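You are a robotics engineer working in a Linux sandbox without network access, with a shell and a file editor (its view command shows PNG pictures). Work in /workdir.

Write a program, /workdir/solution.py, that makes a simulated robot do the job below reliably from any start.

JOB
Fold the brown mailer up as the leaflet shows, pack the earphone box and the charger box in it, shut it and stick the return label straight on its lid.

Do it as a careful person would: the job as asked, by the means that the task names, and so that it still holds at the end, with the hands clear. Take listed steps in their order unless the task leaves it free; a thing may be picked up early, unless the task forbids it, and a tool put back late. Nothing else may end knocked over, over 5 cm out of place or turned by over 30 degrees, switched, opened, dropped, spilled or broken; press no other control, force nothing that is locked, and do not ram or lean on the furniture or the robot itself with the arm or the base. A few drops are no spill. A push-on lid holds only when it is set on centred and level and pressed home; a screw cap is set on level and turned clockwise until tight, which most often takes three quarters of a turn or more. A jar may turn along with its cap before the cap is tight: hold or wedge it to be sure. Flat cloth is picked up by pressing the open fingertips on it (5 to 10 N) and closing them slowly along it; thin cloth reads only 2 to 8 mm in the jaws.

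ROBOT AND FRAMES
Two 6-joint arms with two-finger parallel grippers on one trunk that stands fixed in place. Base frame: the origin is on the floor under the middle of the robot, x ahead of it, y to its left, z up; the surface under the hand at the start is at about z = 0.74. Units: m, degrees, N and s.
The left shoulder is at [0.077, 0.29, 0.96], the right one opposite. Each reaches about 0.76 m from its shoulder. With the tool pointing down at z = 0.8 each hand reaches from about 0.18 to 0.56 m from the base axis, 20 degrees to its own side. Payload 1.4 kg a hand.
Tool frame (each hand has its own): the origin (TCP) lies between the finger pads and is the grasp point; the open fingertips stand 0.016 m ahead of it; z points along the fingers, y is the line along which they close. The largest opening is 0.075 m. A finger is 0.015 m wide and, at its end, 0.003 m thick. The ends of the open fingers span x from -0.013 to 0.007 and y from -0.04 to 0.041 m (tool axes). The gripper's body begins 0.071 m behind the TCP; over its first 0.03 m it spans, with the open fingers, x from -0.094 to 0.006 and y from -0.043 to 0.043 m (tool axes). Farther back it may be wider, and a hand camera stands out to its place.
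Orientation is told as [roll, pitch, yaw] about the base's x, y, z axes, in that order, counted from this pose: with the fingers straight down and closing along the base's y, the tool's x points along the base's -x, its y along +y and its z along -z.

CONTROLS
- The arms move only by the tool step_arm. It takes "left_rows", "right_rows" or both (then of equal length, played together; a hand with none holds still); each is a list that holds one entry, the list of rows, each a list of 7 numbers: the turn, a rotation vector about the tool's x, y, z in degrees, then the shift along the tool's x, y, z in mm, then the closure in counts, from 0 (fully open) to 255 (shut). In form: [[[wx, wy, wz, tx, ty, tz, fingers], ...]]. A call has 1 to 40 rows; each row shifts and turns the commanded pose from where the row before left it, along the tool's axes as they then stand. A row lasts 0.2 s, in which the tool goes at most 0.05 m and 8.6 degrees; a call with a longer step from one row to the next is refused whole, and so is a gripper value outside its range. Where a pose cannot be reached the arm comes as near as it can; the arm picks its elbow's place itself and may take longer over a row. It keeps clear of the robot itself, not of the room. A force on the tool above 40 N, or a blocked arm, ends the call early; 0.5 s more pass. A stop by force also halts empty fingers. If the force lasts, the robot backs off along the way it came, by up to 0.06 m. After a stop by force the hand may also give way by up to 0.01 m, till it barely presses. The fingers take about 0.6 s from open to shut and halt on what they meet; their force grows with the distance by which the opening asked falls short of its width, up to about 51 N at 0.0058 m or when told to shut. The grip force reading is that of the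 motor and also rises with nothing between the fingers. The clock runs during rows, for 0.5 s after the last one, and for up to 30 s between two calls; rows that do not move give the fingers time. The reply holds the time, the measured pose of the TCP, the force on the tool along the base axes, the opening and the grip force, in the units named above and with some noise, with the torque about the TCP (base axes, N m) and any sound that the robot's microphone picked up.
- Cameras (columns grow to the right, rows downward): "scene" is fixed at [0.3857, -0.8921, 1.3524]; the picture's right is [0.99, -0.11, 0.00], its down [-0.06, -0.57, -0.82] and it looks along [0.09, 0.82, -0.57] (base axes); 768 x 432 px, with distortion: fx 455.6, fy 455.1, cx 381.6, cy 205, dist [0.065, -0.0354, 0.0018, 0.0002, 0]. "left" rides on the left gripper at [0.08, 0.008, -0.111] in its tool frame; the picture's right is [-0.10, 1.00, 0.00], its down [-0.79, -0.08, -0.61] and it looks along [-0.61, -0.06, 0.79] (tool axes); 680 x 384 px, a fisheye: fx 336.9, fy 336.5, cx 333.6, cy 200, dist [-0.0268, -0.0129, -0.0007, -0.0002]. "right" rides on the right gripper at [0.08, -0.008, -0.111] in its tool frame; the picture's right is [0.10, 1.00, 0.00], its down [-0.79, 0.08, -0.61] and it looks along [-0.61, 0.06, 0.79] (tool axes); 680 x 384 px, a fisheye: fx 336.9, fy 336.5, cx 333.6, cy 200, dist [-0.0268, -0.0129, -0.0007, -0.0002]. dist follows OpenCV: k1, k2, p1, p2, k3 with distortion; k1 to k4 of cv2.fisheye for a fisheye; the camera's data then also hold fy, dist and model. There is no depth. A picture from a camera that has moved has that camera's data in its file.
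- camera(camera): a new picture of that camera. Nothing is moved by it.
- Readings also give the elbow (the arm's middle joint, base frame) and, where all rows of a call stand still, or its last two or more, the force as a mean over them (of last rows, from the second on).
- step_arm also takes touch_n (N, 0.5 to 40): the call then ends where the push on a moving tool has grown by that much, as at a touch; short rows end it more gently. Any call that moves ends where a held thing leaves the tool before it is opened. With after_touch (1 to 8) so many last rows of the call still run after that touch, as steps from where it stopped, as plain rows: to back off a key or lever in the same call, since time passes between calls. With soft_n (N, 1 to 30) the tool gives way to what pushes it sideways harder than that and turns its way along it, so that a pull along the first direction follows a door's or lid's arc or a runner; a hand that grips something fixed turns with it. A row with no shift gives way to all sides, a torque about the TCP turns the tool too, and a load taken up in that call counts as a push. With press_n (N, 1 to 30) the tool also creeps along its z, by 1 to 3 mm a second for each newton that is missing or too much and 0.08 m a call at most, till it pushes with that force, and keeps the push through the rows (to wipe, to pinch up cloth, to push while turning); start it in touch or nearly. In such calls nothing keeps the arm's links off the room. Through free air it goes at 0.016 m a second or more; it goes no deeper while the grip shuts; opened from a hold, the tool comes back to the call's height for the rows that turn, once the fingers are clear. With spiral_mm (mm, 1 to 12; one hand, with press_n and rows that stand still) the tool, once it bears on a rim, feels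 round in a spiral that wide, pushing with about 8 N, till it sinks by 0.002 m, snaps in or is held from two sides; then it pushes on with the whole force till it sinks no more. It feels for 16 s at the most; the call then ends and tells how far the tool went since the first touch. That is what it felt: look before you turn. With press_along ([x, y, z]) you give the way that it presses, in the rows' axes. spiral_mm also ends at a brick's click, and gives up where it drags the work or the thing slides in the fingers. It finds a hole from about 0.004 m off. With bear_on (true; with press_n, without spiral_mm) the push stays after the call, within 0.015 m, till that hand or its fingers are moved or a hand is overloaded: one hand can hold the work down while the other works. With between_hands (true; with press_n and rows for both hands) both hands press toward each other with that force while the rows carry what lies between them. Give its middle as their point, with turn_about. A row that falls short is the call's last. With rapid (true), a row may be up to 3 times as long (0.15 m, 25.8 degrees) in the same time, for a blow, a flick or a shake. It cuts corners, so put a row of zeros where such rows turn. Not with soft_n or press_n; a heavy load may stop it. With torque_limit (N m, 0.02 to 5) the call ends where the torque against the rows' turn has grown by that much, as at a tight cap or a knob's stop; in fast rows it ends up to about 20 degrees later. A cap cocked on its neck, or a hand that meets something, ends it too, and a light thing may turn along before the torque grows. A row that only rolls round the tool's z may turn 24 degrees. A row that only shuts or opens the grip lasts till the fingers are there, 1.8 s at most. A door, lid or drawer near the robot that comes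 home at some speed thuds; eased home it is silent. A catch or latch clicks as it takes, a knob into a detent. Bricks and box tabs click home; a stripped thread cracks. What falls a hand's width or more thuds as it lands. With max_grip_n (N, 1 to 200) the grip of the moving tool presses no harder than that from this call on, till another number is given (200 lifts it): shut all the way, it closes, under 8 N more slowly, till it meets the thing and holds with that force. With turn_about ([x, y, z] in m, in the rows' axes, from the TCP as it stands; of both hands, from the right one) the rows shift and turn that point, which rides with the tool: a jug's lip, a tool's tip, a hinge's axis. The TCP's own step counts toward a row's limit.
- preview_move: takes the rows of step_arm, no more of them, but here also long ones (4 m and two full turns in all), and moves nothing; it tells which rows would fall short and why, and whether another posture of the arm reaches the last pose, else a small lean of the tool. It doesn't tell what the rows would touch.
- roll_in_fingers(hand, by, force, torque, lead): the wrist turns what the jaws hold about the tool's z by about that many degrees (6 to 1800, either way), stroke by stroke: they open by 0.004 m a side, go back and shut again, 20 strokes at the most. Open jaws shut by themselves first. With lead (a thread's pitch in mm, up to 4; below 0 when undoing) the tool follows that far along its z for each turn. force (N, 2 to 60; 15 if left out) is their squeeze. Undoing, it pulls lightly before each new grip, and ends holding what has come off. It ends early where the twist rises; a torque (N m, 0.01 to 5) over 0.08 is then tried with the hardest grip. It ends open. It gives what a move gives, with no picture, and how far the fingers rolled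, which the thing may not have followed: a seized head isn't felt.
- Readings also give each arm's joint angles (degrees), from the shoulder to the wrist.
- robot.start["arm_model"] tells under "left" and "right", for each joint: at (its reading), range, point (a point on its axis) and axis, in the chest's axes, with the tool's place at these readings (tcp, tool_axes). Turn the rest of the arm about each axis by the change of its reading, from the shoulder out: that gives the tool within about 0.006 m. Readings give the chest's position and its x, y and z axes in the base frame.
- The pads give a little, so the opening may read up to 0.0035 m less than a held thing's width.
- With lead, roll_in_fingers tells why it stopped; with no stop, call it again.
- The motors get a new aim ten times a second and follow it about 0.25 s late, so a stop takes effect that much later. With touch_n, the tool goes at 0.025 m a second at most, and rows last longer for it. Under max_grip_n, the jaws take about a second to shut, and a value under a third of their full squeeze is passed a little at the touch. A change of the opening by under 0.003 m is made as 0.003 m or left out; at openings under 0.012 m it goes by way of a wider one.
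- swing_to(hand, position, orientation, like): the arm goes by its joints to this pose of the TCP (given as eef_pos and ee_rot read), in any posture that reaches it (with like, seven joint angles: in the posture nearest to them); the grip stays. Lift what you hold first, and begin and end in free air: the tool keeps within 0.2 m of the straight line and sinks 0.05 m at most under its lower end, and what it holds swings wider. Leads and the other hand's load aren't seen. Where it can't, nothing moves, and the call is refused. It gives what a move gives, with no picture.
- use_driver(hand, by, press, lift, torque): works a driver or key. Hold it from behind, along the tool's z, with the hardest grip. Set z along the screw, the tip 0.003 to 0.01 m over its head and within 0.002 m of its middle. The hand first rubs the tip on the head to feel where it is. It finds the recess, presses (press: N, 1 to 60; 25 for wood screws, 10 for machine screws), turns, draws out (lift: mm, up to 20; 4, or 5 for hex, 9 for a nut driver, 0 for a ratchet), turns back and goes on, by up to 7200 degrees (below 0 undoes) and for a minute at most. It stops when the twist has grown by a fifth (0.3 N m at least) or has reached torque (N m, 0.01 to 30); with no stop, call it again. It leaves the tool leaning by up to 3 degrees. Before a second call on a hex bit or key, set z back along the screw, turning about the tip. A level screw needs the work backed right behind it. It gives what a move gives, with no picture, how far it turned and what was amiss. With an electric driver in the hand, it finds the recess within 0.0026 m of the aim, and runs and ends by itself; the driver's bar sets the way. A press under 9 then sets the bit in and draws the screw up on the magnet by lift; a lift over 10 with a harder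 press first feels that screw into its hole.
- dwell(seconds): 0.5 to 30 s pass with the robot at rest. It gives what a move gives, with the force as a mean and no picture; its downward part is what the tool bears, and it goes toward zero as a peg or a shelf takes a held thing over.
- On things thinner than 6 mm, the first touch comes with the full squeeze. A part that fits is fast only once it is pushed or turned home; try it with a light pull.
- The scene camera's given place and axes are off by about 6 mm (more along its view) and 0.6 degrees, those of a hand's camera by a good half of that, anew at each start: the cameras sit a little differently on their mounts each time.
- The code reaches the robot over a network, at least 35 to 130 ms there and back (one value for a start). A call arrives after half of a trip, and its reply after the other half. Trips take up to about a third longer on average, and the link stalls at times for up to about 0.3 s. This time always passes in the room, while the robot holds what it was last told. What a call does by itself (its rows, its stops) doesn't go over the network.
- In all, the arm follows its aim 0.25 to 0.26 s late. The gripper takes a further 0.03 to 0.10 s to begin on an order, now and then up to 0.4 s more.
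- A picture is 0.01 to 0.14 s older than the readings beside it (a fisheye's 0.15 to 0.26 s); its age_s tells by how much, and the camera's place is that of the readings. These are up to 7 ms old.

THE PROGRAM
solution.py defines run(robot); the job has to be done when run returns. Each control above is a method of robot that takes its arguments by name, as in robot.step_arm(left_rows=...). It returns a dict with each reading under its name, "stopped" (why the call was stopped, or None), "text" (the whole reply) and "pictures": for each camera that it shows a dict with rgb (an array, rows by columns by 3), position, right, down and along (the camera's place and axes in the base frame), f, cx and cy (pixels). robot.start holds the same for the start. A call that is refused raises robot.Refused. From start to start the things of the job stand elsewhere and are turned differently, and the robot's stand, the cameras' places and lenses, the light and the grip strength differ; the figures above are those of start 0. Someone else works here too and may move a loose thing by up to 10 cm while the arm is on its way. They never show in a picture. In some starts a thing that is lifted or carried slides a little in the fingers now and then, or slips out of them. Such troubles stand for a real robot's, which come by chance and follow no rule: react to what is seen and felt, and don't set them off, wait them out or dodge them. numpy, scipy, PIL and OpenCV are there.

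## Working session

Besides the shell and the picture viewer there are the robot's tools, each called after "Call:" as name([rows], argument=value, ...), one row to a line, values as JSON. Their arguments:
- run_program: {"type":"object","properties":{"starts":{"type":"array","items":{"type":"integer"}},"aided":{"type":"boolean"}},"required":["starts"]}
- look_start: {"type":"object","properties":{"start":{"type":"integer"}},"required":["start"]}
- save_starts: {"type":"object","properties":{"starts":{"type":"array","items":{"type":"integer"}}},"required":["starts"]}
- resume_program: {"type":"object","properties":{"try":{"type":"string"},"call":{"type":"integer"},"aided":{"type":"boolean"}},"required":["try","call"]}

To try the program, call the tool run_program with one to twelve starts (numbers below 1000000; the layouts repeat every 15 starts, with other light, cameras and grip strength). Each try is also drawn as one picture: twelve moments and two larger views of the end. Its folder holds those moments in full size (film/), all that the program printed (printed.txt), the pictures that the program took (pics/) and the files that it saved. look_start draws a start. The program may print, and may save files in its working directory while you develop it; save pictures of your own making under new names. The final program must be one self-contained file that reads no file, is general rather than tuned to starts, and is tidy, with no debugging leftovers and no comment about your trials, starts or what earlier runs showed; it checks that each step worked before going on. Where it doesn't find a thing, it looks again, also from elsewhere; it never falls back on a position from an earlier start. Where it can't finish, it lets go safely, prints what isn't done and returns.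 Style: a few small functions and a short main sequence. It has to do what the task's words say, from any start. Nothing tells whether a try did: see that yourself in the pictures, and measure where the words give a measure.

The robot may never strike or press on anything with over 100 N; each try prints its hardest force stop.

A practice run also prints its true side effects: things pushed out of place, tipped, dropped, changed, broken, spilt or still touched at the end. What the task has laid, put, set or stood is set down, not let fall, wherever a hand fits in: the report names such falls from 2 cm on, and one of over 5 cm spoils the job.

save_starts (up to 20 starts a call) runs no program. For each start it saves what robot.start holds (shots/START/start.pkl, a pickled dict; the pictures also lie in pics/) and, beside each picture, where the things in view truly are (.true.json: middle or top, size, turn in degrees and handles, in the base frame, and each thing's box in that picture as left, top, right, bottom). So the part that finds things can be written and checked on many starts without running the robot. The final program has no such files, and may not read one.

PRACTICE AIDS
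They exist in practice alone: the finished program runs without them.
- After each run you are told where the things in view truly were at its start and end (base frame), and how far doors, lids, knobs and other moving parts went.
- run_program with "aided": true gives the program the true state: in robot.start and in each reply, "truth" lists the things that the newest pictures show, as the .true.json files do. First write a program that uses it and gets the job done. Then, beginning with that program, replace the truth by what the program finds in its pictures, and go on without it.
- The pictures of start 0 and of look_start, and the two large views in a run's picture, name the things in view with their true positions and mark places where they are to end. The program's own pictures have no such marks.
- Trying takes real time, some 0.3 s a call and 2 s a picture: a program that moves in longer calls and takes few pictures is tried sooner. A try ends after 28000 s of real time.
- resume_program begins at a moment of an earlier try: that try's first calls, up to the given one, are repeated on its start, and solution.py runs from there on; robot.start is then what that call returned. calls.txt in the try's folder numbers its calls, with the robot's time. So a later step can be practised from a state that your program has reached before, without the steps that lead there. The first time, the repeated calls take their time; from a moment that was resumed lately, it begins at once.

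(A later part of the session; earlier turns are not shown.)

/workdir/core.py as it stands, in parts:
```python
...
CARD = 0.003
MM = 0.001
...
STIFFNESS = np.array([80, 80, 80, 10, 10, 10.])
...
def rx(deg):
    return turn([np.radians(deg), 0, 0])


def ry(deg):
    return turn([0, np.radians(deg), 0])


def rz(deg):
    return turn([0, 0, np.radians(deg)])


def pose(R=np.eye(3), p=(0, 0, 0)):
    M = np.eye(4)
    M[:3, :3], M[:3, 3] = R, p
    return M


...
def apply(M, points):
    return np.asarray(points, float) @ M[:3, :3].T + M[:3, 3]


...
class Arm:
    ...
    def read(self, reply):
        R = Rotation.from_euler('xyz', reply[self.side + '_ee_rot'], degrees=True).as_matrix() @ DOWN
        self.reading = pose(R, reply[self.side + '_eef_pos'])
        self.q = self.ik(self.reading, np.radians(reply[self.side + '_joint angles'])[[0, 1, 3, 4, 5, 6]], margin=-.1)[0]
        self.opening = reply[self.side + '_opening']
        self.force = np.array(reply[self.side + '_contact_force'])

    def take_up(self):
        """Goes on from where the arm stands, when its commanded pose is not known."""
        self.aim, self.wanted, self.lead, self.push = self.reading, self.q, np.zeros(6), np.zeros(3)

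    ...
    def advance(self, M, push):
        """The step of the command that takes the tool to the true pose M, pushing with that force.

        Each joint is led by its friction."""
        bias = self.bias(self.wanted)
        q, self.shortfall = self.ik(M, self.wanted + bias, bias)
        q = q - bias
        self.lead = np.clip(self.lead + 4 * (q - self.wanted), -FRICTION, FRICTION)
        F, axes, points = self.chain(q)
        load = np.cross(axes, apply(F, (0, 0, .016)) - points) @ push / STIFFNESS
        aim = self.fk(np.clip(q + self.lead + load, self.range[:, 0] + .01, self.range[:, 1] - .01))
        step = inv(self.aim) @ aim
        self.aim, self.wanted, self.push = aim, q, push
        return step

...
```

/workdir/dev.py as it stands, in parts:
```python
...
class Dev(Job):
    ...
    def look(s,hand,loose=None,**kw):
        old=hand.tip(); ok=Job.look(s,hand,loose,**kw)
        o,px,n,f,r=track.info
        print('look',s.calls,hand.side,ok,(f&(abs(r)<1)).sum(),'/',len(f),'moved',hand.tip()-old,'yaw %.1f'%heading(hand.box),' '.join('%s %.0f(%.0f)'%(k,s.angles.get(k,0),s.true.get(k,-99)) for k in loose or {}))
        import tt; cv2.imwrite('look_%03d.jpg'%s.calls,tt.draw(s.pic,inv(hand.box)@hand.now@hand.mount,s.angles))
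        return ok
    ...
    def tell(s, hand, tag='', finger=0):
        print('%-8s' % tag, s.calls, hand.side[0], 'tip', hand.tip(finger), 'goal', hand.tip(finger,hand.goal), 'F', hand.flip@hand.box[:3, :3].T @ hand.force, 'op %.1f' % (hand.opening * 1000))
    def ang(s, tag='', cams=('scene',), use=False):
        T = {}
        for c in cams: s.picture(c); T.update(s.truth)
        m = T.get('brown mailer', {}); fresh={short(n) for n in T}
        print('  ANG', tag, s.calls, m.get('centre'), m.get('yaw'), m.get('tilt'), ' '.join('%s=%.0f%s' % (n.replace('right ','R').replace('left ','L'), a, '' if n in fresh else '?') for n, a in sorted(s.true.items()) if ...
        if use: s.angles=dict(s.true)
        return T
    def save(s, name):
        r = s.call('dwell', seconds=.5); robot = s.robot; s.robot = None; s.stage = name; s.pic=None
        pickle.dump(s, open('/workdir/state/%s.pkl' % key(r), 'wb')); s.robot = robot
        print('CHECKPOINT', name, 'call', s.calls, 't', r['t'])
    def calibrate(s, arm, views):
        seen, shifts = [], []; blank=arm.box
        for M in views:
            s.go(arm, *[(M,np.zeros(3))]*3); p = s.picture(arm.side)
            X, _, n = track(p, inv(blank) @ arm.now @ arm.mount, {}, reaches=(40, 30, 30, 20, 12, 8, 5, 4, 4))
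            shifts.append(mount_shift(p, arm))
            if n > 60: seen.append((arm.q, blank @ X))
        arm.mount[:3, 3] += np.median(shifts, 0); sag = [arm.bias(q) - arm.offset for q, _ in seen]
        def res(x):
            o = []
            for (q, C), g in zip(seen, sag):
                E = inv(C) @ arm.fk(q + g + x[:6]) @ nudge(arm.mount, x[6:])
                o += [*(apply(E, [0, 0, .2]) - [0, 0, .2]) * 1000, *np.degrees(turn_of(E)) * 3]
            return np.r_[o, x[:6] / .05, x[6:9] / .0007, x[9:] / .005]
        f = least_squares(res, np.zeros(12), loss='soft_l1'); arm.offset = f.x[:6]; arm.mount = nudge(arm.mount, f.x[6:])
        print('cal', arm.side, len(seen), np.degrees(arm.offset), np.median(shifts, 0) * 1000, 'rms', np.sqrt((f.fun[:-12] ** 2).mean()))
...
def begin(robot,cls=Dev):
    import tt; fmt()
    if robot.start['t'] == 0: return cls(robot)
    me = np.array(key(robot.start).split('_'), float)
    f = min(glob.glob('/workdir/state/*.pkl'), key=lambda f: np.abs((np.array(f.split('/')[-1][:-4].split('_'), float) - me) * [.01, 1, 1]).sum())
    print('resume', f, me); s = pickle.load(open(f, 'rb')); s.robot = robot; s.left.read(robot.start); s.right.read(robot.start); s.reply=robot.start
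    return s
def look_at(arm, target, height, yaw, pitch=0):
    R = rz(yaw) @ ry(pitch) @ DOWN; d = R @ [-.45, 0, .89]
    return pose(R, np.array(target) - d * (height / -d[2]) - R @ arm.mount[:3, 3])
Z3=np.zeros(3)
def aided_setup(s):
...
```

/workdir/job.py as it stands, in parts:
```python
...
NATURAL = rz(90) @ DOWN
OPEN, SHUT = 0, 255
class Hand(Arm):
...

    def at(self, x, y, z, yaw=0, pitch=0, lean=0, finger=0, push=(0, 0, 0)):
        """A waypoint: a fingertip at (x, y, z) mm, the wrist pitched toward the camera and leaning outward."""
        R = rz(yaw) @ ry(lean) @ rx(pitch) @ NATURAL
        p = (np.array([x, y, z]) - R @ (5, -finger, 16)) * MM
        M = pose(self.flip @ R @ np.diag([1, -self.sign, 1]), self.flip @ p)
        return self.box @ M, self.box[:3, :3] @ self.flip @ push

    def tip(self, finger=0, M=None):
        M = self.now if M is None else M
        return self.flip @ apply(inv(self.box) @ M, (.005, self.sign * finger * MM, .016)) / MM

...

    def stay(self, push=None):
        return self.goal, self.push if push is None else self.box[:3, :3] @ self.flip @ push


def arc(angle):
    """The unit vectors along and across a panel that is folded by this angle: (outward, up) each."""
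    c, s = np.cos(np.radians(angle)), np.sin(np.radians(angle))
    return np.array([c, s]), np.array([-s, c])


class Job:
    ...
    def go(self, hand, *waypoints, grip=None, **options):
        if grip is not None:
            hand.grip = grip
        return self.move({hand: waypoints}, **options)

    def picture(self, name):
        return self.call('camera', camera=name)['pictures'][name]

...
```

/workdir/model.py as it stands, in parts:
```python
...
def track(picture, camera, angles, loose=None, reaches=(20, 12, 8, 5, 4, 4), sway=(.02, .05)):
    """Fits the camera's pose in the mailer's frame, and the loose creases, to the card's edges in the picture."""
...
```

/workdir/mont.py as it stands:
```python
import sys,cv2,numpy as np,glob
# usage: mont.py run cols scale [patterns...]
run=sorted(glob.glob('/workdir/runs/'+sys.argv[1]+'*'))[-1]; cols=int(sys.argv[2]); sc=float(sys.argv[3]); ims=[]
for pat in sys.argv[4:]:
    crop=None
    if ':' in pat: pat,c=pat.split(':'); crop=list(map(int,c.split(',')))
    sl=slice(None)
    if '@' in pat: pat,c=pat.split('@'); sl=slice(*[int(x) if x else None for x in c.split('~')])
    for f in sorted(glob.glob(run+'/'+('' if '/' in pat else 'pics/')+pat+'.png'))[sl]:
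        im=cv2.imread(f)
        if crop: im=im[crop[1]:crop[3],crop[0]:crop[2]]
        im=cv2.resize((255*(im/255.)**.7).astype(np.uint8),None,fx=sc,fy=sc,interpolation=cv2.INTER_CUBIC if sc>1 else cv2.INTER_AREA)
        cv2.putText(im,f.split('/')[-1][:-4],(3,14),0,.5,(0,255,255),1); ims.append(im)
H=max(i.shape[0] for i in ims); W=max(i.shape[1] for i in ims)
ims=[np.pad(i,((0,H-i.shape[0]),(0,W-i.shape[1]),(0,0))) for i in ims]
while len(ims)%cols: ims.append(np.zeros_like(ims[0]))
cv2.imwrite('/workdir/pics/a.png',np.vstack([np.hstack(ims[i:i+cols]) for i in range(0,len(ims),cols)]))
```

View /workdir/start0/pics/000_scene.png

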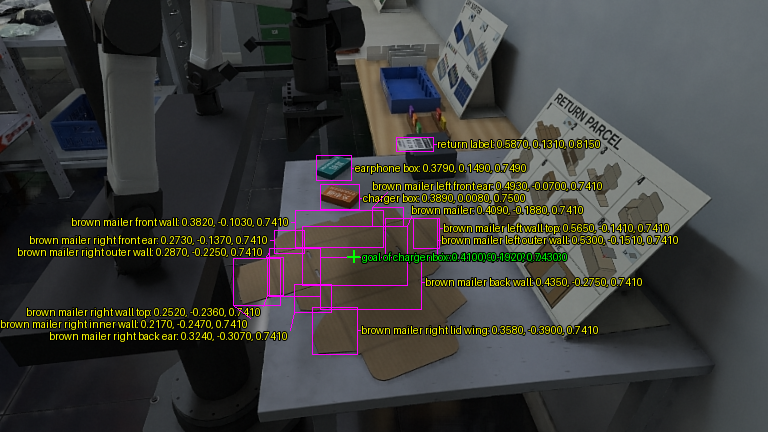

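View /workdir/pics/leaf12.png

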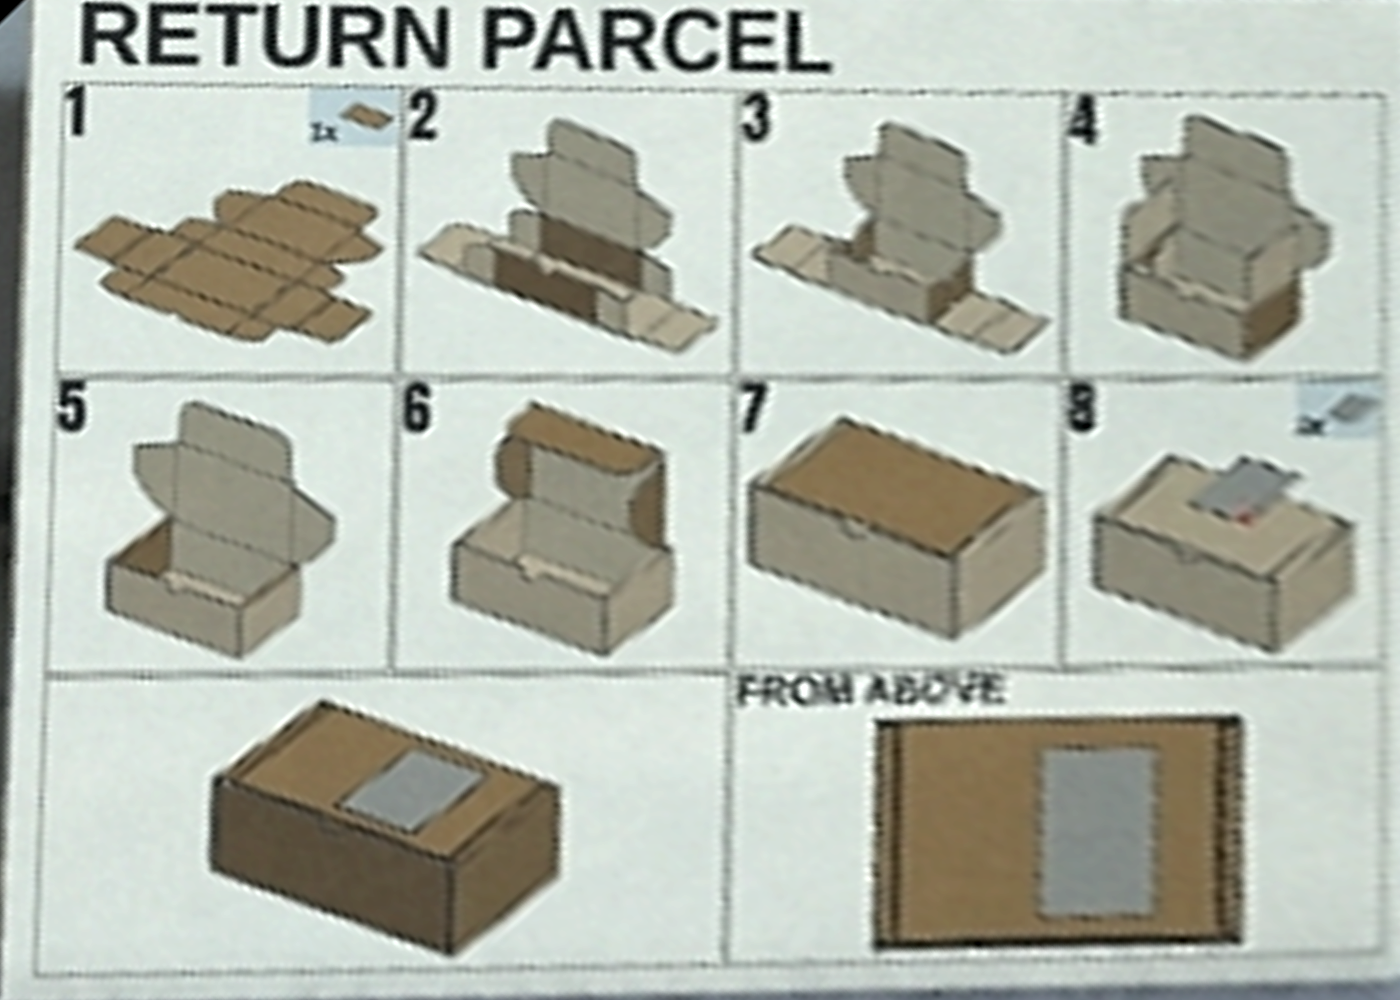

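```bash
cd /workdir; python mont.py 021 2 1 '0*'
```

```text
(no output)
```

View /workdir/pics/a.png

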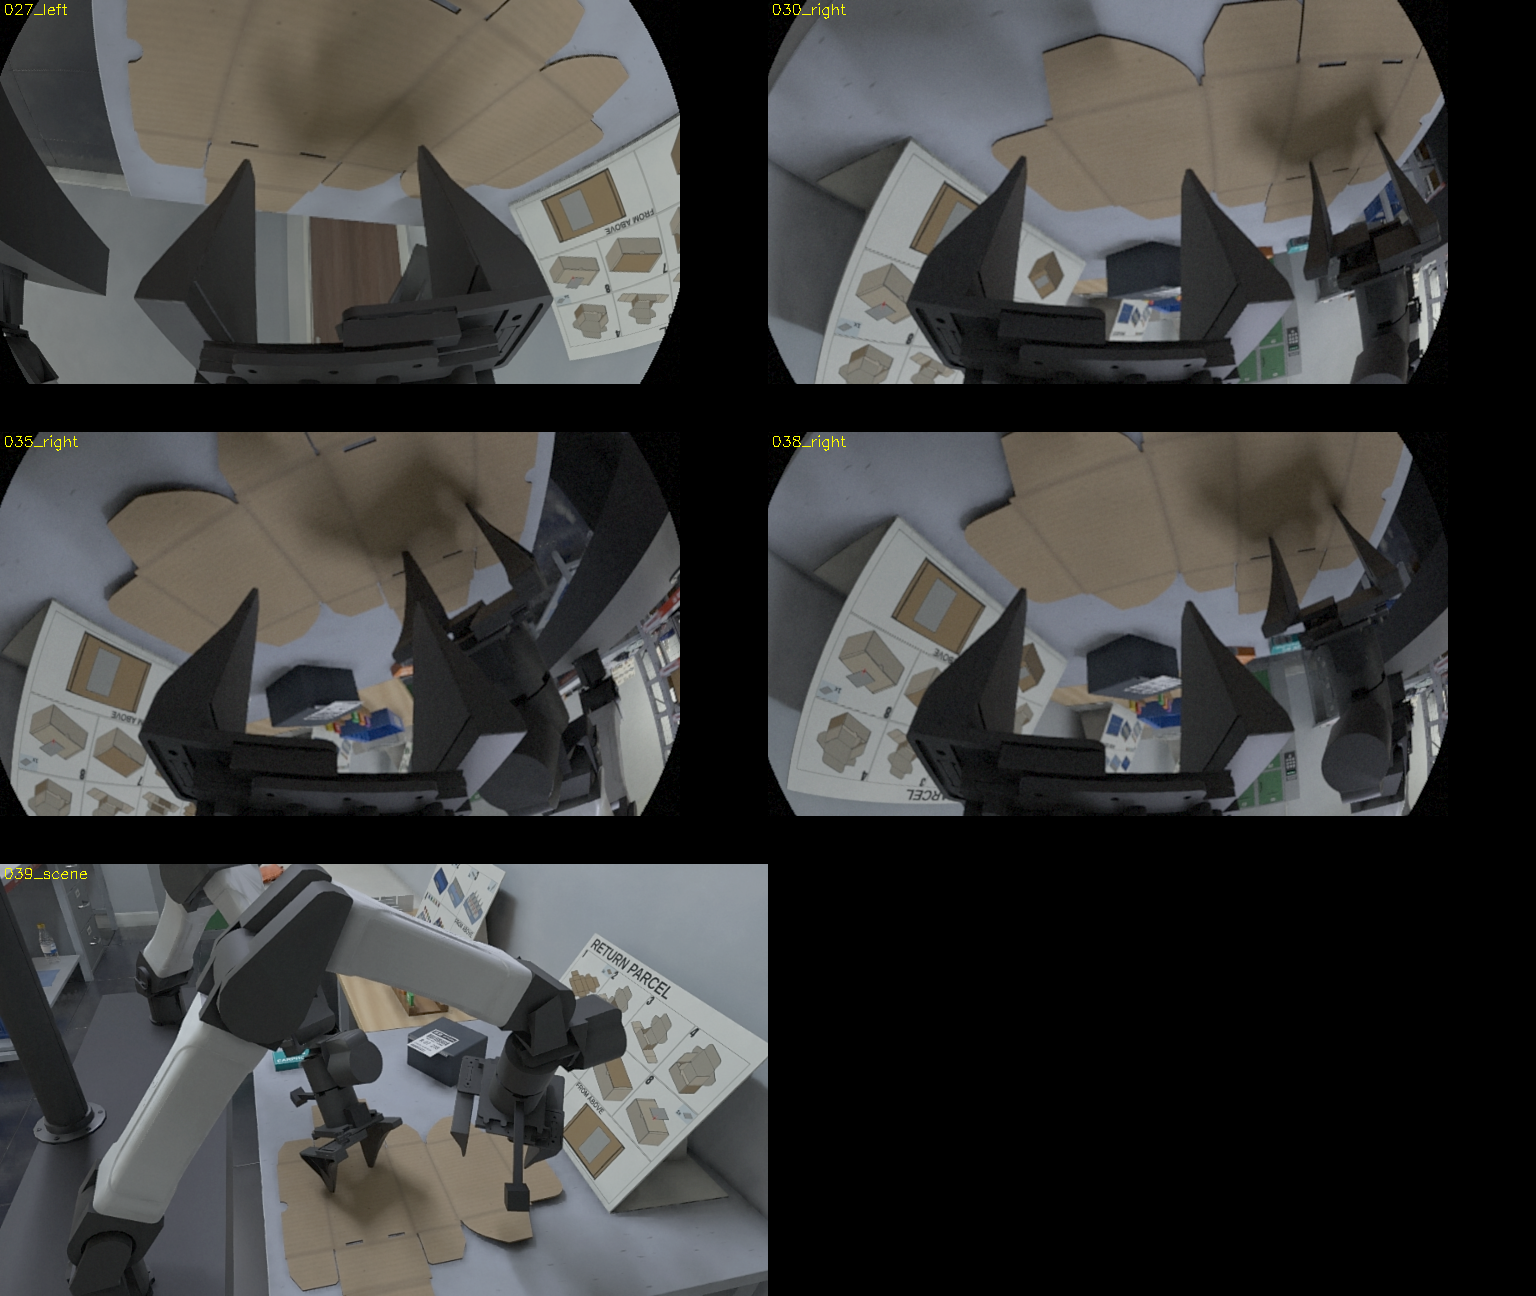

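```bash
cd /workdir; python - <<'E'
import re
c=open('core.py').read()
c=c.replace("self.reading, self.q, np.zeros(6), np.zeros(3)","self.reading, self.q, np.zeros(6), np.zeros(6)")
c=c.replace("load = np.cross(axes, apply(F, (0, 0, .016)) - points) @ push / STIFFNESS","load = (np.cross(axes, apply(F, (0, 0, .016)) - points) @ push[:3] + axes @ push[3:]) / STIFFNESS")
open('core.py','w').write(c)
j=open('job.py').read()
old=j[j.index("    def at(self"):j.index("    def tip(self")]
new='''    def at(self, x, y, z, yaw=0, pitch=0, lean=0, finger=0, push=(0, 0, 0), twist=(0, 0, 0)):
        """A waypoint: a fingertip at (x, y, z) mm, the wrist pitched toward the camera and leaning outward."""
        R = rz(yaw) @ ry(lean) @ rx(pitch) @ NATURAL
        p = (np.array([x, y, z]) - R @ (5, -finger, 16)) * MM
        torque = np.cross(R @ (5, -finger, 0) * MM, push) + twist
        M, B = pose(self.flip @ R @ np.diag([1, -self.sign, 1]), self.flip @ p), self.box[:3, :3] @ self.flip
        return self.box @ M, np.r_[B @ push, -self.sign * B @ torque]

'''
j=j.replace(old,new)
j=j.replace('''    def stay(self, push=None):
        return self.goal, self.push if push is None else self.box[:3, :3] @ self.flip @ push
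''','''    def stay(self):
        return self.goal, self.push

    def shifted(self, x, y, z):
        return pose(p=self.box[:3, :3] @ self.flip @ (x, y, z) * MM) @ self.goal, np.zeros(6)
''')
open('job.py','w').write(j)
d=open('dev.py').read()
d=d.replace("(M,np.zeros(3))","(M,np.zeros(6))").replace("Z3=np.zeros(3)","Z3=np.zeros(6)")
d=d.replace("s.reply=robot.start\n","s.reply=robot.start\n    for h in (s.left,s.right):\n        if len(h.push)==3: h.push=np.r_[h.push,0,0,0]\n")
open('dev.py','w').write(d)
E
cat > ops.py <<'E'
from job import *


def hold(job, hand, x, y, force=18, **turned):
    """Presses the card to the table with both open fingertips."""
    job.go(hand, hand.at(x, y, 70, **turned), grip=OPEN)
    job.look(hand)
    job.go(hand, *[hand.at(x, y, z, push=(0, 0, -f), **turned)
                   for z, f in ((25, 0), (14, 0), (9, 0), (5, 0), (3, 1), (3, 2), (3, 4), (3, force))], speed=20)


def let_go(job, hand, rise=70):
    job.go(hand, hand.shifted(0, 0, 0), hand.shifted(0, 0, rise))


def pry(job, hand, edge, yaw, side, width, top=50, squeeze=12, press=20, pitch=0, torque=.33):
    """One fingertip stands at the crease, the other grips the cut edge; the hand tips over with the panel."""
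    way = side * rz(yaw)[:, 0]
    foot = np.array([*edge, CARD / MM]) - way * 71

    def at(z=0, angle=0, span=75, down=0, twist=0):
        return hand.at(*(foot + (0, 0, z)), yaw=yaw, pitch=pitch, lean=side * (2.3 - angle), finger=-side * span / 2,
                       push=(0, 0, -down), twist=np.cross(way, (0, 0, twist)))

    job.go(hand, at(45), grip=OPEN)
    job.look(hand)
    job.go(hand, at(12), at(12))
    job.look(hand, reaches=(8, 5, 4, 4))
    job.go(hand, at(6), at(2), at(0, down=2, twist=-.07), at(0, down=4, twist=-.15), at(0, down=press, twist=-.2))
    job.tell(hand, 'foot', -side * 37.5); job.tell(hand, 'edge', side * 37.5); job.picture(hand.side)
    job.go(hand, *[at(0, span=71, down=press, twist=-.2)] * 2, grip=SHUT, max_grip_n=squeeze)
    span = hand.opening / MM
    job.tell(hand, 'foot', -side * span / 2); job.tell(hand, 'edge', side * span / 2); job.picture(hand.side)
    job.go(hand, *[at(0, a, span, press, torque * min(1, a / 15)) for a in range(5, top + 1, 5)], spin=6)
    job.tell(hand, 'foot', -side * span / 2); job.tell(hand, 'edge', side * span / 2); job.ang('top', (hand.side,))
    job.go(hand, *[at(0, a, span, press, torque * max(0, 1 - (top - a) / 25)) for a in range(top - 5, top - 26, -5)], spin=6)
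    job.go(hand, at(0, top - 25, span, press / 2), grip=OPEN)
    job.go(hand, at(0, top - 25), at(60, top - 30))
    job.ang('set', (hand.side,), use=True)
E
cat > solution.py <<'E'
import sys; sys.path.insert(0,'/workdir')
from dev import *
from ops import *
def run(robot):
    s=begin(robot); L,R=s.left,s.right
    pry(s,R,(45,-123),90,-1,66.5)
    s.go(R,R.at(150,0,120))
    pry(s,R,(139,190),0,1,57,pitch=20,torque=.18,squeeze=9)
E
```

```text
(no output)
```

Call:
resume_program(try="runs/016_start8", call=16, aided=true)

```text
start 8: the program ran to its end; ended at 69 s after 33 calls; force stops 0; side effects: none; picture: runs/022_start8/film.png
truly, at the start (base frame, m): brown mailer middle [0.346, -0.119, 0.741], turned -91.0 degrees; earphone box middle [0.285, 0.273, 0.749], turned 2.0 degrees; brown mailer inside top [0.35, -0.119, 0.743], turned -91.0 degrees; charger box middle [0.406, 0.283, 0.75], turned -30.0 degrees; return label middle [0.547, 0.166, 0.815], turned -59.0 degrees; brown mailer left inner wall middle [0.348, 0.081, 0.741], turned to 0.0 degrees (shut 90.0, open 0.0); brown mailer front wall middle [0.256, -0.118, 0.741], turned to 0.0 degrees (shut 90.0, open 0.0); brown mailer left wall top middle [0.348, 0.045, 0.741], turned to 0.0 degrees (shut 90.0, open 0.0); brown mailer left front ear middle [0.259, -0.003, 0.741], turned to -0.0 degrees (shut 90.0, open 0.0); brown mailer left outer wall middle [0.347, 0.008, 0.741], turned to -0.0 degrees (shut 90.0, open 0.0); brown mailer right front ear middle [0.257, -0.233, 0.741], turned to -0.0 degrees (shut 90.0, open 0.0); label feeder middle [0.582, 0.187, 0.777], turned -59.0 degrees; brown mailer right outer wall middle [0.345, -0.246, 0.741], turned to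 -0.0 degrees (shut 90.0, open 0.0); brown mailer back wall middle [0.436, -0.12, 0.741], turned to -0.0 degrees (shut 90.0, open 0.0); brown mailer left back ear middle [0.436, -0.005, 0.741], turned to 0.0 degrees (shut 90.0, open 0.0); brown mailer right wall top middle [0.345, -0.283, 0.741], turned to 0.0 degrees (shut 90.0, open 0.0)
truly, at the end (base frame, m): brown mailer middle [0.345, -0.117, 0.742], turned -90.0 degrees; earphone box middle [0.285, 0.273, 0.749], turned 2.0 degrees; brown mailer inside top [0.349, -0.117, 0.743], turned -90.0 degrees; charger box middle [0.406, 0.283, 0.75], turned -30.0 degrees; return label middle [0.547, 0.166, 0.815], turned -59.0 degrees; brown mailer right lid wing middle [0.524, -0.223, 0.749], turned to 16.5 degrees (shut 90.0, open 0.0); brown mailer lid middle [0.524, -0.117, 0.741], turned to 0.1 degrees (shut 90.0, open 0.0); brown mailer right back ear middle [0.434, -0.232, 0.742], turned to 0.3 degrees (shut 90.0, open 0.0); brown mailer tuck flap middle [0.608, -0.117, 0.742], turned to 0.3 degrees (shut 90.0, open 0.0); brown mailer back wall middle [0.435, -0.117, 0.742], turned to -0.1 degrees (shut 90.0, open 0.0); brown mailer right outer wall middle [0.345, -0.244, 0.742], turned to 0.1 degrees (shut 90.0, open 0.0); brown mailer right wall top middle [0.345, -0.281, 0.742], turned to -0.0 degrees (shut 90.0, open 0.0); brown mailer left lid wing middle [0.524, -0.01, 0.742], turned to 0.2 degrees (shut 90.0, open 0.0); brown mailer right inner wall middle [0.346, -0.317, 0.742], turned to -0.0 degrees (shut 90.0, open 0.0); brown mailer left back ear middle [0.434, -0.002, 0.742], turned to 0.0 degrees (shut 90.0, open 0.0); brown mailer right front ear middle [0.258, -0.232, 0.751], turned to 0.0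 degrees (shut 90.0, open 0.0)
truly, parts that move: brown mailer left inner wall turns from 90 (shut) to 0 (open) degrees: 0 at the start, 0 to 0 on the way, -0 at the end; brown mailer front wall turns from 90 (shut) to 0 (open) degrees: 0 at the start, 0 to 50.3 on the way, 18 at the end; brown mailer left wall top turns from 90 (shut) to 0 (open) degrees: 0 at the start, -0.1 to 0 on the way, -0.1 at the end; brown mailer left front ear turns from 90 (shut) to 0 (open) degrees: -0 at the start, -0 to -0 on the way, 0 at the end; brown mailer left outer wall turns from 90 (shut) to 0 (open) degrees: -0 at the start, -0 to 0.1 on the way, 0.1 at the end; brown mailer right front ear turns from 90 (shut) to 0 (open) degrees: -0 at the start, -0 to -0 on the way, 0 at the end; brown mailer right outer wall turns from 90 (shut) to 0 (open) degrees: -0 at the start, -0 to 0.4 on the way, 0.1 at the end; brown mailer back wall turns from 90 (shut) to 0 (open) degrees: -0 at the start, -0.2 to -0 on the way, -0.1 at the end
resume /workdir/state/31.4_0.2986_-0.3053.pkl [31.4  0.3 -0.3]
look 19 right True 136 / 231 moved [-0.  -2.2 -2.5] yaw -90.7 
look 22 right True 110 / 215 moved [ 0.9 -1.  -1.2] yaw -91.1 
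foot     23 r tip [ 48.4 -57.4   4. ] goal [ 45. -52.   3.] F [-0.8 -2.7 27.1] op 74.8
edge     23 r tip [  48.  -132.3    2.2] goal [  45.  -126.9   -0. ] F [-0.8 -2.7 27.1] op 74.8
foot     25 r tip [ 48.  -58.2   4.4] goal [ 45.  -54.3   2.9] F [ 0.8 -4.5 25. ] op 66.3
edge     25 r tip [  47.8 -124.5    2.5] goal [  45.  -120.6    0.2] F [ 0.8 -4.5 25. ] op 66.3
  IK SHORT 27 1.2 [('right', array([ 28. ,  61.2,  79.6,  86.6,  71.4, -68.5]))]
foot     27 r tip [ 42.9 -51.8   7.1] goal [ 44.5 -51.1   2.1] F [ 0.3 -1.2 21.4] op 62.6
edge     27 r tip [ 43.4 -96.3  56.3] goal [ 44.6 -95.9  50.9] F [ 0.3 -1.2 21.4] op 62.6
  ANG top 28 [0.346, -0.119, 0.741] -91.0 0 front=50
  ANG set 32 [0.346, -0.119, 0.742] -91.0 0 front=18
look 36 right True 126 / 148 moved [ 8.2  1.1 -3.5] yaw -91.2 
look 39 right True 123 / 151 moved [ 0.  -0.7  0.6] yaw -91.0 
foot     40 r tip [ 70.1 184.9   1.1] goal [ 68. 190.   3.] F [ 1.1 -3.  21.6] op 74.5
edge     40 r tip [145.1 184.9  -1.1] goal [142.9 190.    0. ] F [ 1.1 -3.  21.6] op 74.5
foot     42 r tip [ 71.8 185.2   1.1] goal [ 68.8 190.    3. ] F [ 0.6 -2.3 22.5] op 69.4
edge     42 r tip [141.2 184.9  -1. ] goal [138.1 190.    0.2] F [ 0.6 -2.3 22.5] op 69.4
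foot     44 r tip [ 72.2 192.   -0. ] goal [ 67.9 190.1   2.9] F [ 2.2 -2.3 19.7] op 53.4
edge     44 r tip [118.4 192.1  51.8] goal [114.6 190.1  54.2] F [ 2.2 -2.3 19.7] op 53.4
  ANG top 45 [0.346, -0.118, 0.742] -90.0 0 front=18? Rwing=51
  ANG set 49 [0.345, -0.117, 0.742] -90.0 0 front=18? Rwing=16
```

```bash
cd /workdir
python - <<'E'
o=open('ops.py').read()
o=o.replace("foot = np.array([*edge, CARD / MM]) - way * 71","foot = np.array([*edge, CARD / MM]) - way * (75 - gap)").replace("torque=.33):","torque=.33, gap=4):")
o=o.replace("; job.picture(hand.side)\n","\n")
o+='''

def sweep_lid(job, hand, first, last, back_to):
    def at(a, x=112, load=0):
        u, n = arc(a)
        return hand.at(x, *((56.5, 0) + 133 * u - 3 * n), lean=45, pitch=np.interp(a, [30, 90, 160], [15, 0, -10]),
                       push=(0, *(load * (n - .4 * u))))

    job.go(hand, at(first - 14, 160), grip=SHUT)
    job.look(hand, {'back': 8})
    first = job.angles['back']
    job.go(hand, at(first - 12, 160), at(first - 12), *[at(a, load=min(2.6, (a - first + 8) / 6)) for a in np.linspace(first - 8, last, 14)], speed=20)
    job.tell(hand, 'over'); job.tell(job.left, 'held'); job.ang('', ('left', 'right', 'scene'))
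    job.go(hand, *[at(a, load=2.6 * max(0, (a - back_to) / (last - back_to))) for a in np.linspace(last, back_to - 12, 9)], at(back_to - 12, 160), speed=25)
    job.ang('free', ('left', 'right'), use=True)


def fold_back_wall(job):
    L, R = job.left, job.right
    pry(job, R, (103, 120.5), 90, 1, 64, top=55, pitch=5)
    job.go(R, R.at(170, 100, 110), R.at(180, 190, 70, lean=45, pitch=15))
    hold(job, L, 0, -20, pitch=22, force=20)
    sweep_lid(job, R, job.angles['back'], 104, 50)
    let_go(job, L)
    job.save('half')
    finish_back_wall(job)


def finish_back_wall(job):
    L, R = job.left, job.right
    hold(job, L, 172, 0, 25, yaw=90, pitch=35)
    sweep_lid(job, R, job.angles['back'], 163, 84)
    let_go(job, L)
'''
open('ops.py','w').write(o)
E
cat > solution.py <<'E'
import sys; sys.path.insert(0,'/workdir')
from dev import *
from ops import *
def run(robot):
    s=begin(robot); L,R=s.left,s.right
    fold_back_wall(s); s.save('back')
E
```

```text
(no output)
```

Call:
resume_program(try="runs/016_start8", call=16, aided=true)

```text
start 8: the program ran to its end; ended at 101 s after 47 calls; force stops 4, the hardest at 40 N; side effects: none; picture: runs/023_start8/film.png
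truly, at the start (base frame, m): brown mailer middle [0.346, -0.119, 0.741], turned -91.0 degrees; earphone box middle [0.285, 0.273, 0.749], turned 2.0 degrees; brown mailer inside top [0.35, -0.119, 0.743], turned -91.0 degrees; charger box middle [0.406, 0.283, 0.75], turned -30.0 degrees; return label middle [0.547, 0.166, 0.815], turned -59.0 degrees; brown mailer left inner wall middle [0.348, 0.081, 0.741], turned to 0.0 degrees (shut 90.0, open 0.0); brown mailer front wall middle [0.256, -0.118, 0.741], turned to 0.0 degrees (shut 90.0, open 0.0); brown mailer left wall top middle [0.348, 0.045, 0.741], turned to 0.0 degrees (shut 90.0, open 0.0); brown mailer left front ear middle [0.259, -0.003, 0.741], turned to -0.0 degrees (shut 90.0, open 0.0); brown mailer left outer wall middle [0.347, 0.008, 0.741], turned to -0.0 degrees (shut 90.0, open 0.0); brown mailer right front ear middle [0.257, -0.233, 0.741], turned to -0.0 degrees (shut 90.0, open 0.0); label feeder middle [0.582, 0.187, 0.777], turned -59.0 degrees; brown mailer right outer wall middle [0.345, -0.246, 0.741], turned to -0.0 degrees (shut 90.0, open 0.0); brown mailer back wall middle [0.436, -0.12, 0.741], turned to -0.0 degrees (shut 90.0, open 0.0); brown mailer left back ear middle [0.436, -0.005, 0.741], turned to 0.0 degrees (shut 90.0, open 0.0); brown mailer right wall top middle [0.345, -0.283, 0.741], turned to 0.0 degrees (shut 90.0, open 0.0)
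truly, at the end (base frame, m): brown mailer middle [0.35, -0.118, 0.742], turned -90.0 degrees; earphone box middle [0.285, 0.273, 0.749], turned 2.0 degrees; brown mailer inside top [0.354, -0.118, 0.743], turned -90.0 degrees; charger box middle [0.406, 0.283, 0.75], turned -30.0 degrees; return label middle [0.547, 0.166, 0.815], turned -59.0 degrees; brown mailer left wall top middle [0.35, 0.046, 0.742], turned to -0.5 degrees (shut 90.0, open 0.0); brown mailer left inner wall middle [0.35, 0.082, 0.742], turned to 0.5 degrees (shut 90.0, open 0.0); brown mailer left outer wall middle [0.35, 0.009, 0.742], turned to 0.0 degrees (shut 90.0, open 0.0); brown mailer left front ear middle [0.261, -0.002, 0.742], turned to 0.0 degrees (shut 90.0, open 0.0); brown mailer left back ear middle [0.439, -0.003, 0.742], turned to 0.0 degrees (shut 90.0, open 0.0); brown mailer right back ear middle [0.438, -0.233, 0.742], turned to 0.4 degrees (shut 90.0, open 0.0); brown mailer right lid wing middle [0.528, -0.225, 0.742], turned to -0.0 degrees (shut 90.0, open 0.0); brown mailer right wall top middle [0.349, -0.282, 0.742], turned to 0.2 degrees (shut 90.0, open 0.0); brown mailer right inner wall middle [0.349, -0.318, 0.742], turned to 0.1 degrees (shut 90.0, open 0.0); brown mailer right outer wall middle [0.349, -0.245, 0.742], turned to 0.1 degrees (shut 90.0, open 0.0); brown mailer left lid wing middle [0.528, -0.011, 0.742], turned to 0.0 degrees (shut 90.0, open 0.0)
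truly, parts that move: brown mailer left inner wall turns from 90 (shut) to 0 (open) degrees: 0 at the start, 0 to 0.9 on the way, 0.5 at the end; brown mailer front wall turns from 90 (shut) to 0 (open) degrees: 0 at the start, 0 to 0.1 on the way, 0.1 at the end; brown mailer left wall top turns from 90 (shut) to 0 (open) degrees: 0 at the start, -0.8 to 0 on the way, -0.5 at the end; brown mailer left front ear turns from 90 (shut) to 0 (open) degrees: -0 at the start, -0 to -0 on the way, 0 at the end; brown mailer left outer wall turns from 90 (shut) to 0 (open) degrees: -0 at the start, -0 to 0.1 on the way, 0 at the end; brown mailer right front ear turns from 90 (shut) to 0 (open) degrees: -0 at the start, -0 to 0.3 on the way, 0.3 at the end; brown mailer right outer wall turns from 90 (shut) to 0 (open) degrees: -0 at the start, -0 to 0.1 on the way, 0.1 at the end; brown mailer back wall turns from 90 (shut) to 0 (open) degrees: -0 at the start, -0 to 0.4 on the way, 0 at the end
resume /workdir/state/31.4_0.2986_-0.3053.pkl [31.4  0.3 -0.3]
look 19 right True 163 / 347 moved [ 5.1 -1.2 -4.4] yaw -90.6 
look 22 right True 160 / 348 moved [ 0.7 -0.2 -0.9] yaw -90.6 
foot     23 r tip [102.   48.1   3.8] goal [103.   49.5   3. ] F [-0.1 -5.4 24.2] op 74.5
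edge     23 r tip [102.8 123.1   0.8] goal [103.  124.4  -0. ] F [-0.1 -5.4 24.2] op 74.5
foot     24 r tip [101.9  49.8   3.7] goal [103.  49.   3.] F [-0.2  2.6 19.2] op 72.1
edge     24 r tip [102.8 121.9   1.3] goal [103.  121.    0.1] F [-0.2  2.6 19.2] op 72.1
foot     25 r tip [104.2  36.4 -11.4] goal [102.6  50.2   3.3] F [ 0.9  2.5 14.2] op 35.0
edge     25 r tip [104.2  83.5  43.1] goal [102.7  93.8  60.7] F [ 0.9  2.5 14.2] op 35.0
  ANG top 26 [0.349, -0.118, 0.742] -90.0 0 
  NOTE 27 46.9 ['stopped in row 5 (right hand): the force on the tool passed its limit at 40 N (the readings are from after the stop); the commanded pose is now the measured one']
  ANG set 30 [0.35, -0.117, 0.742] -90.0 0 
look 34 left True 238 / 301 moved [-1.3 -2.7 -1.5] yaw -90.5 
  NOTE 36 65.8 ['stopped in row 4 (right hand): the force on the tool passed its limit at 40 N (the readings are from after the stop); the commanded pose is now the measured one']
look 38 right True 121 / 121 moved [11.2 -9.8 -6.5] yaw -89.7 back -1(0)
  NOTE 39 71.5 ['stopped in row 4 (right hand): the force on the tool passed its limit at 40 N (the readings are from after the stop); the commanded pose is now the measured one']
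over     39 r tip [176.9 181.6   0.2] goal [176.9 181.6   0.2] F [-0.  -0.6  0.3] op 0.0
held     39 l tip [  0.8 -21.6   4.8] goal [  0.8 -21.6   4.8] F [0.4 1.1 0.2] op 75.1
  ANG  42 [0.35, -0.117, 0.741] -90.0 0 
  ANG free 45 [0.35, -0.117, 0.741] -90.0 0 
CHECKPOINT half call 47 t 78.7
look 50 left True 291 / 341 moved [0.6 1.3 3.3] yaw -90.3 
look 54 right True 137 / 139 moved [ 0.4 -2.4  2.5] yaw -89.2 back -1(-0)
  NOTE 55 92.1 ['stopped in row 6 (right hand): the force on the tool passed its limit at 40 N (the readings are from after the stop); the commanded pose is now the measured one']
over     55 r tip [145.6 191.7   2.6] goal [145.6 191.7   2.6] F [0.9 0.3 0.1] op 0.0
held     55 l tip [170.6  -2.7   4.7] goal [170.6  -2.7   4.7] F [0.4 0.2 3.1] op 75.1
  ANG  58 [0.35, -0.118, 0.742] -90.0 0 
  ANG free 61 [0.35, -0.118, 0.742] -90.0 0 
CHECKPOINT back call 63 t 101.4
```

```bash
cd /workdir; ls runs/023_start8 runs/023_start8/pics | tr '\n' ' '; python mont.py 023 2 1.2 '0*right@0~3' 
```

```text
runs/023_start8: calls.txt film film.png look_019.jpg look_022.jpg look_034.jpg look_038.jpg look_050.jpg look_054.jpg pics printed.txt solution.py  runs/023_start8/pics: 026_right.json 026_right.png 029_right.json 029_right.png 034_right.json 034_right.png 039_right.json 039_right.png 044_left.json 044_left.png 050_right.json 050_right.png 052_left.json 052_left.png 053_right.json 053_right.png 054_scene.json 054_scene.png 056_left.json 056_left.png 057_right.json 057_right.png 064_left.json 064_left.png 069_right.json 069_right.png 071_left.json 071_left.png 072_right.json 072_right.png 073_scene.json 073_scene.png 076_left.json 076_left.png 077_right.json 077_right.png 
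```

View /workdir/pics/a.png

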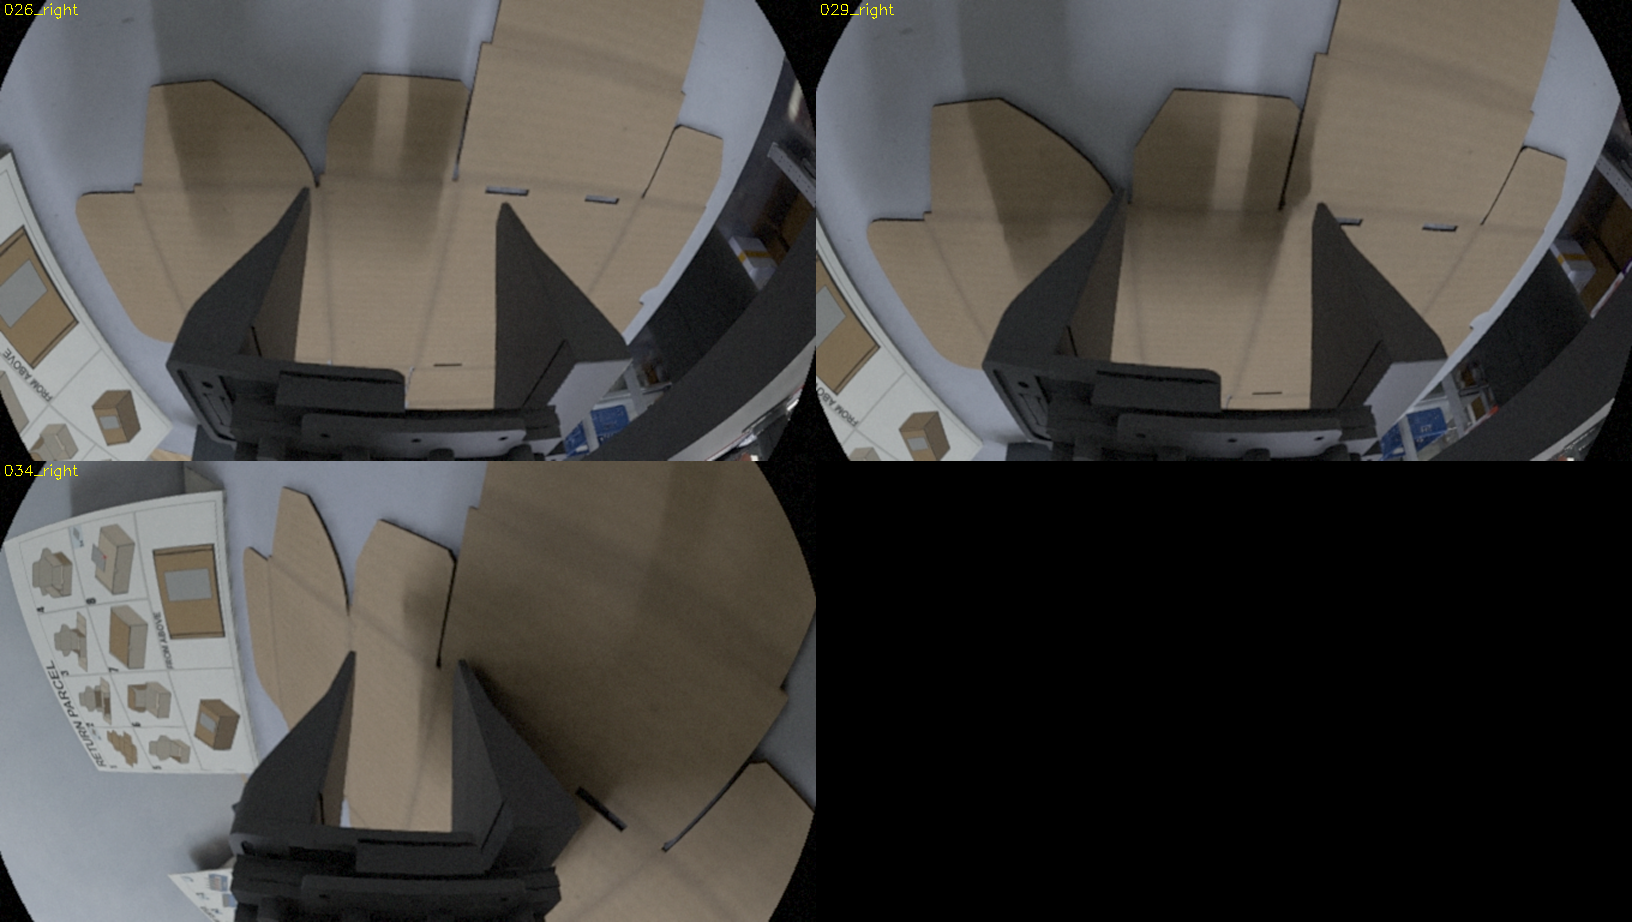

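```bash
cd /workdir; python - <<'E'
import cv2
im=cv2.imread('runs/023_start8/look_022.jpg')[20:230,30:640]
cv2.imwrite('pics/a.png',cv2.resize(im,None,fx=2.5,fy=2.5,interpolation=cv2.INTER_CUBIC))
E
cat runs/023_start8/pics/029_right.json; cat start0/pics/000_right.json
```

```text
{"position": [0.444, -0.3044, 0.875], "right": [-0.9949, -0.0631, 0.0791], "down": [0.0022, 0.7678, 0.6406], "along": [-0.1012, 0.6375, -0.7637], "f": 336.9, "cx": 333.6, "cy": 200.0, "fy": 336.5, "dist": [-0.0268, -0.0129, -0.0007, -0.0002], "model": "fisheye", "age_s": 0.161}{"position": [0.2242, -0.1437, 1.1011], "right": [-0.1007, 0.9948, 0.0095], "down": [0.7857, 0.0736, 0.6142], "along": [0.6104, 0.0693, -0.789], "f": 336.9, "cx": 333.6, "cy": 200.0, "fy": 336.5, "dist": [-0.0268, -0.0129, -0.0007, -0.0002], "model": "fisheye", "age_s": 0.221}
```

View /workdir/pics/a.png

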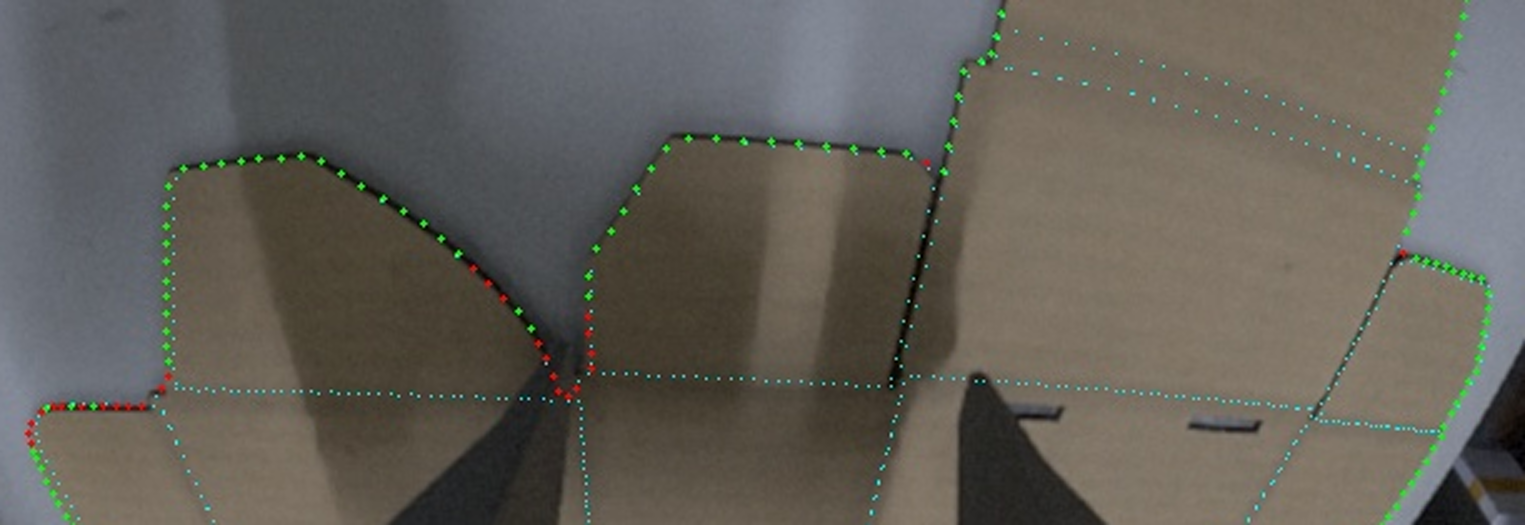

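```bash
cd /workdir; cat > solution.py <<'E'
import sys; sys.path.insert(0,'/workdir')
from dev import *
from ops import *
def test(job, hand, edge, yaw, side, squeeze=12, press=20, pitch=0, torque=.33, gap=4):
    way = side * rz(yaw)[:, 0]
    foot = np.array([*edge, CARD / MM]) - way * (75 - gap)
    def at(z=0, angle=0, span=75, down=0, twist=0):
        return hand.at(*(foot + (0, 0, z)), yaw=yaw, pitch=pitch, lean=side * (2.3 - angle), finger=-side * span / 2,
                       push=(0, 0, -down), twist=np.cross(way, (0, 0, twist)))
    job.go(hand, at(45), grip=OPEN); job.look(hand); job.go(hand, at(12), at(12)); job.look(hand, reaches=(8, 5, 4, 4))
    job.go(hand, at(6), at(2), at(0, down=2, twist=-.07), at(0, down=4, twist=-.15), at(0, down=press, twist=-.2))
    def rep(tag):
        job.picture(hand.side); span=hand.opening/MM
        seen,A,n=track(job.pic, inv(hand.box)@hand.now@hand.mount, {k:v for k,v in job.true.items()}, None,(8,5,4,4))
        M=hand.box@seen@inv(hand.mount)
        print(tag,'seen foot',hand.tip(-side*span/2,M),'edge',hand.tip(side*span/2,M),'op',span,'grip',job.reply[hand.side+'_grasp_force'],{k:v for k,v in job.true.items() if abs(v)>.5})
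    rep('down')
    job.go(hand, *[at(0, span=71, down=press, twist=-.2)] * 2, grip=SHUT, max_grip_n=squeeze); span = hand.opening / MM; rep('shut')
    for a in (3,6,10,15,20,30):
        job.go(hand, at(0, a, span, press, torque * min(1, a / 15)),spin=11); rep(a)
        if hand.opening<.06: break
    job.go(hand, at(0, a, span, press / 2), grip=OPEN); job.go(hand, at(0, a), at(60))
def run(robot):
    s=begin(robot); L,R=s.left,s.right
    test(s,R,(103,120.5),90,1,pitch=5)
E
```

```text
(no output)
```

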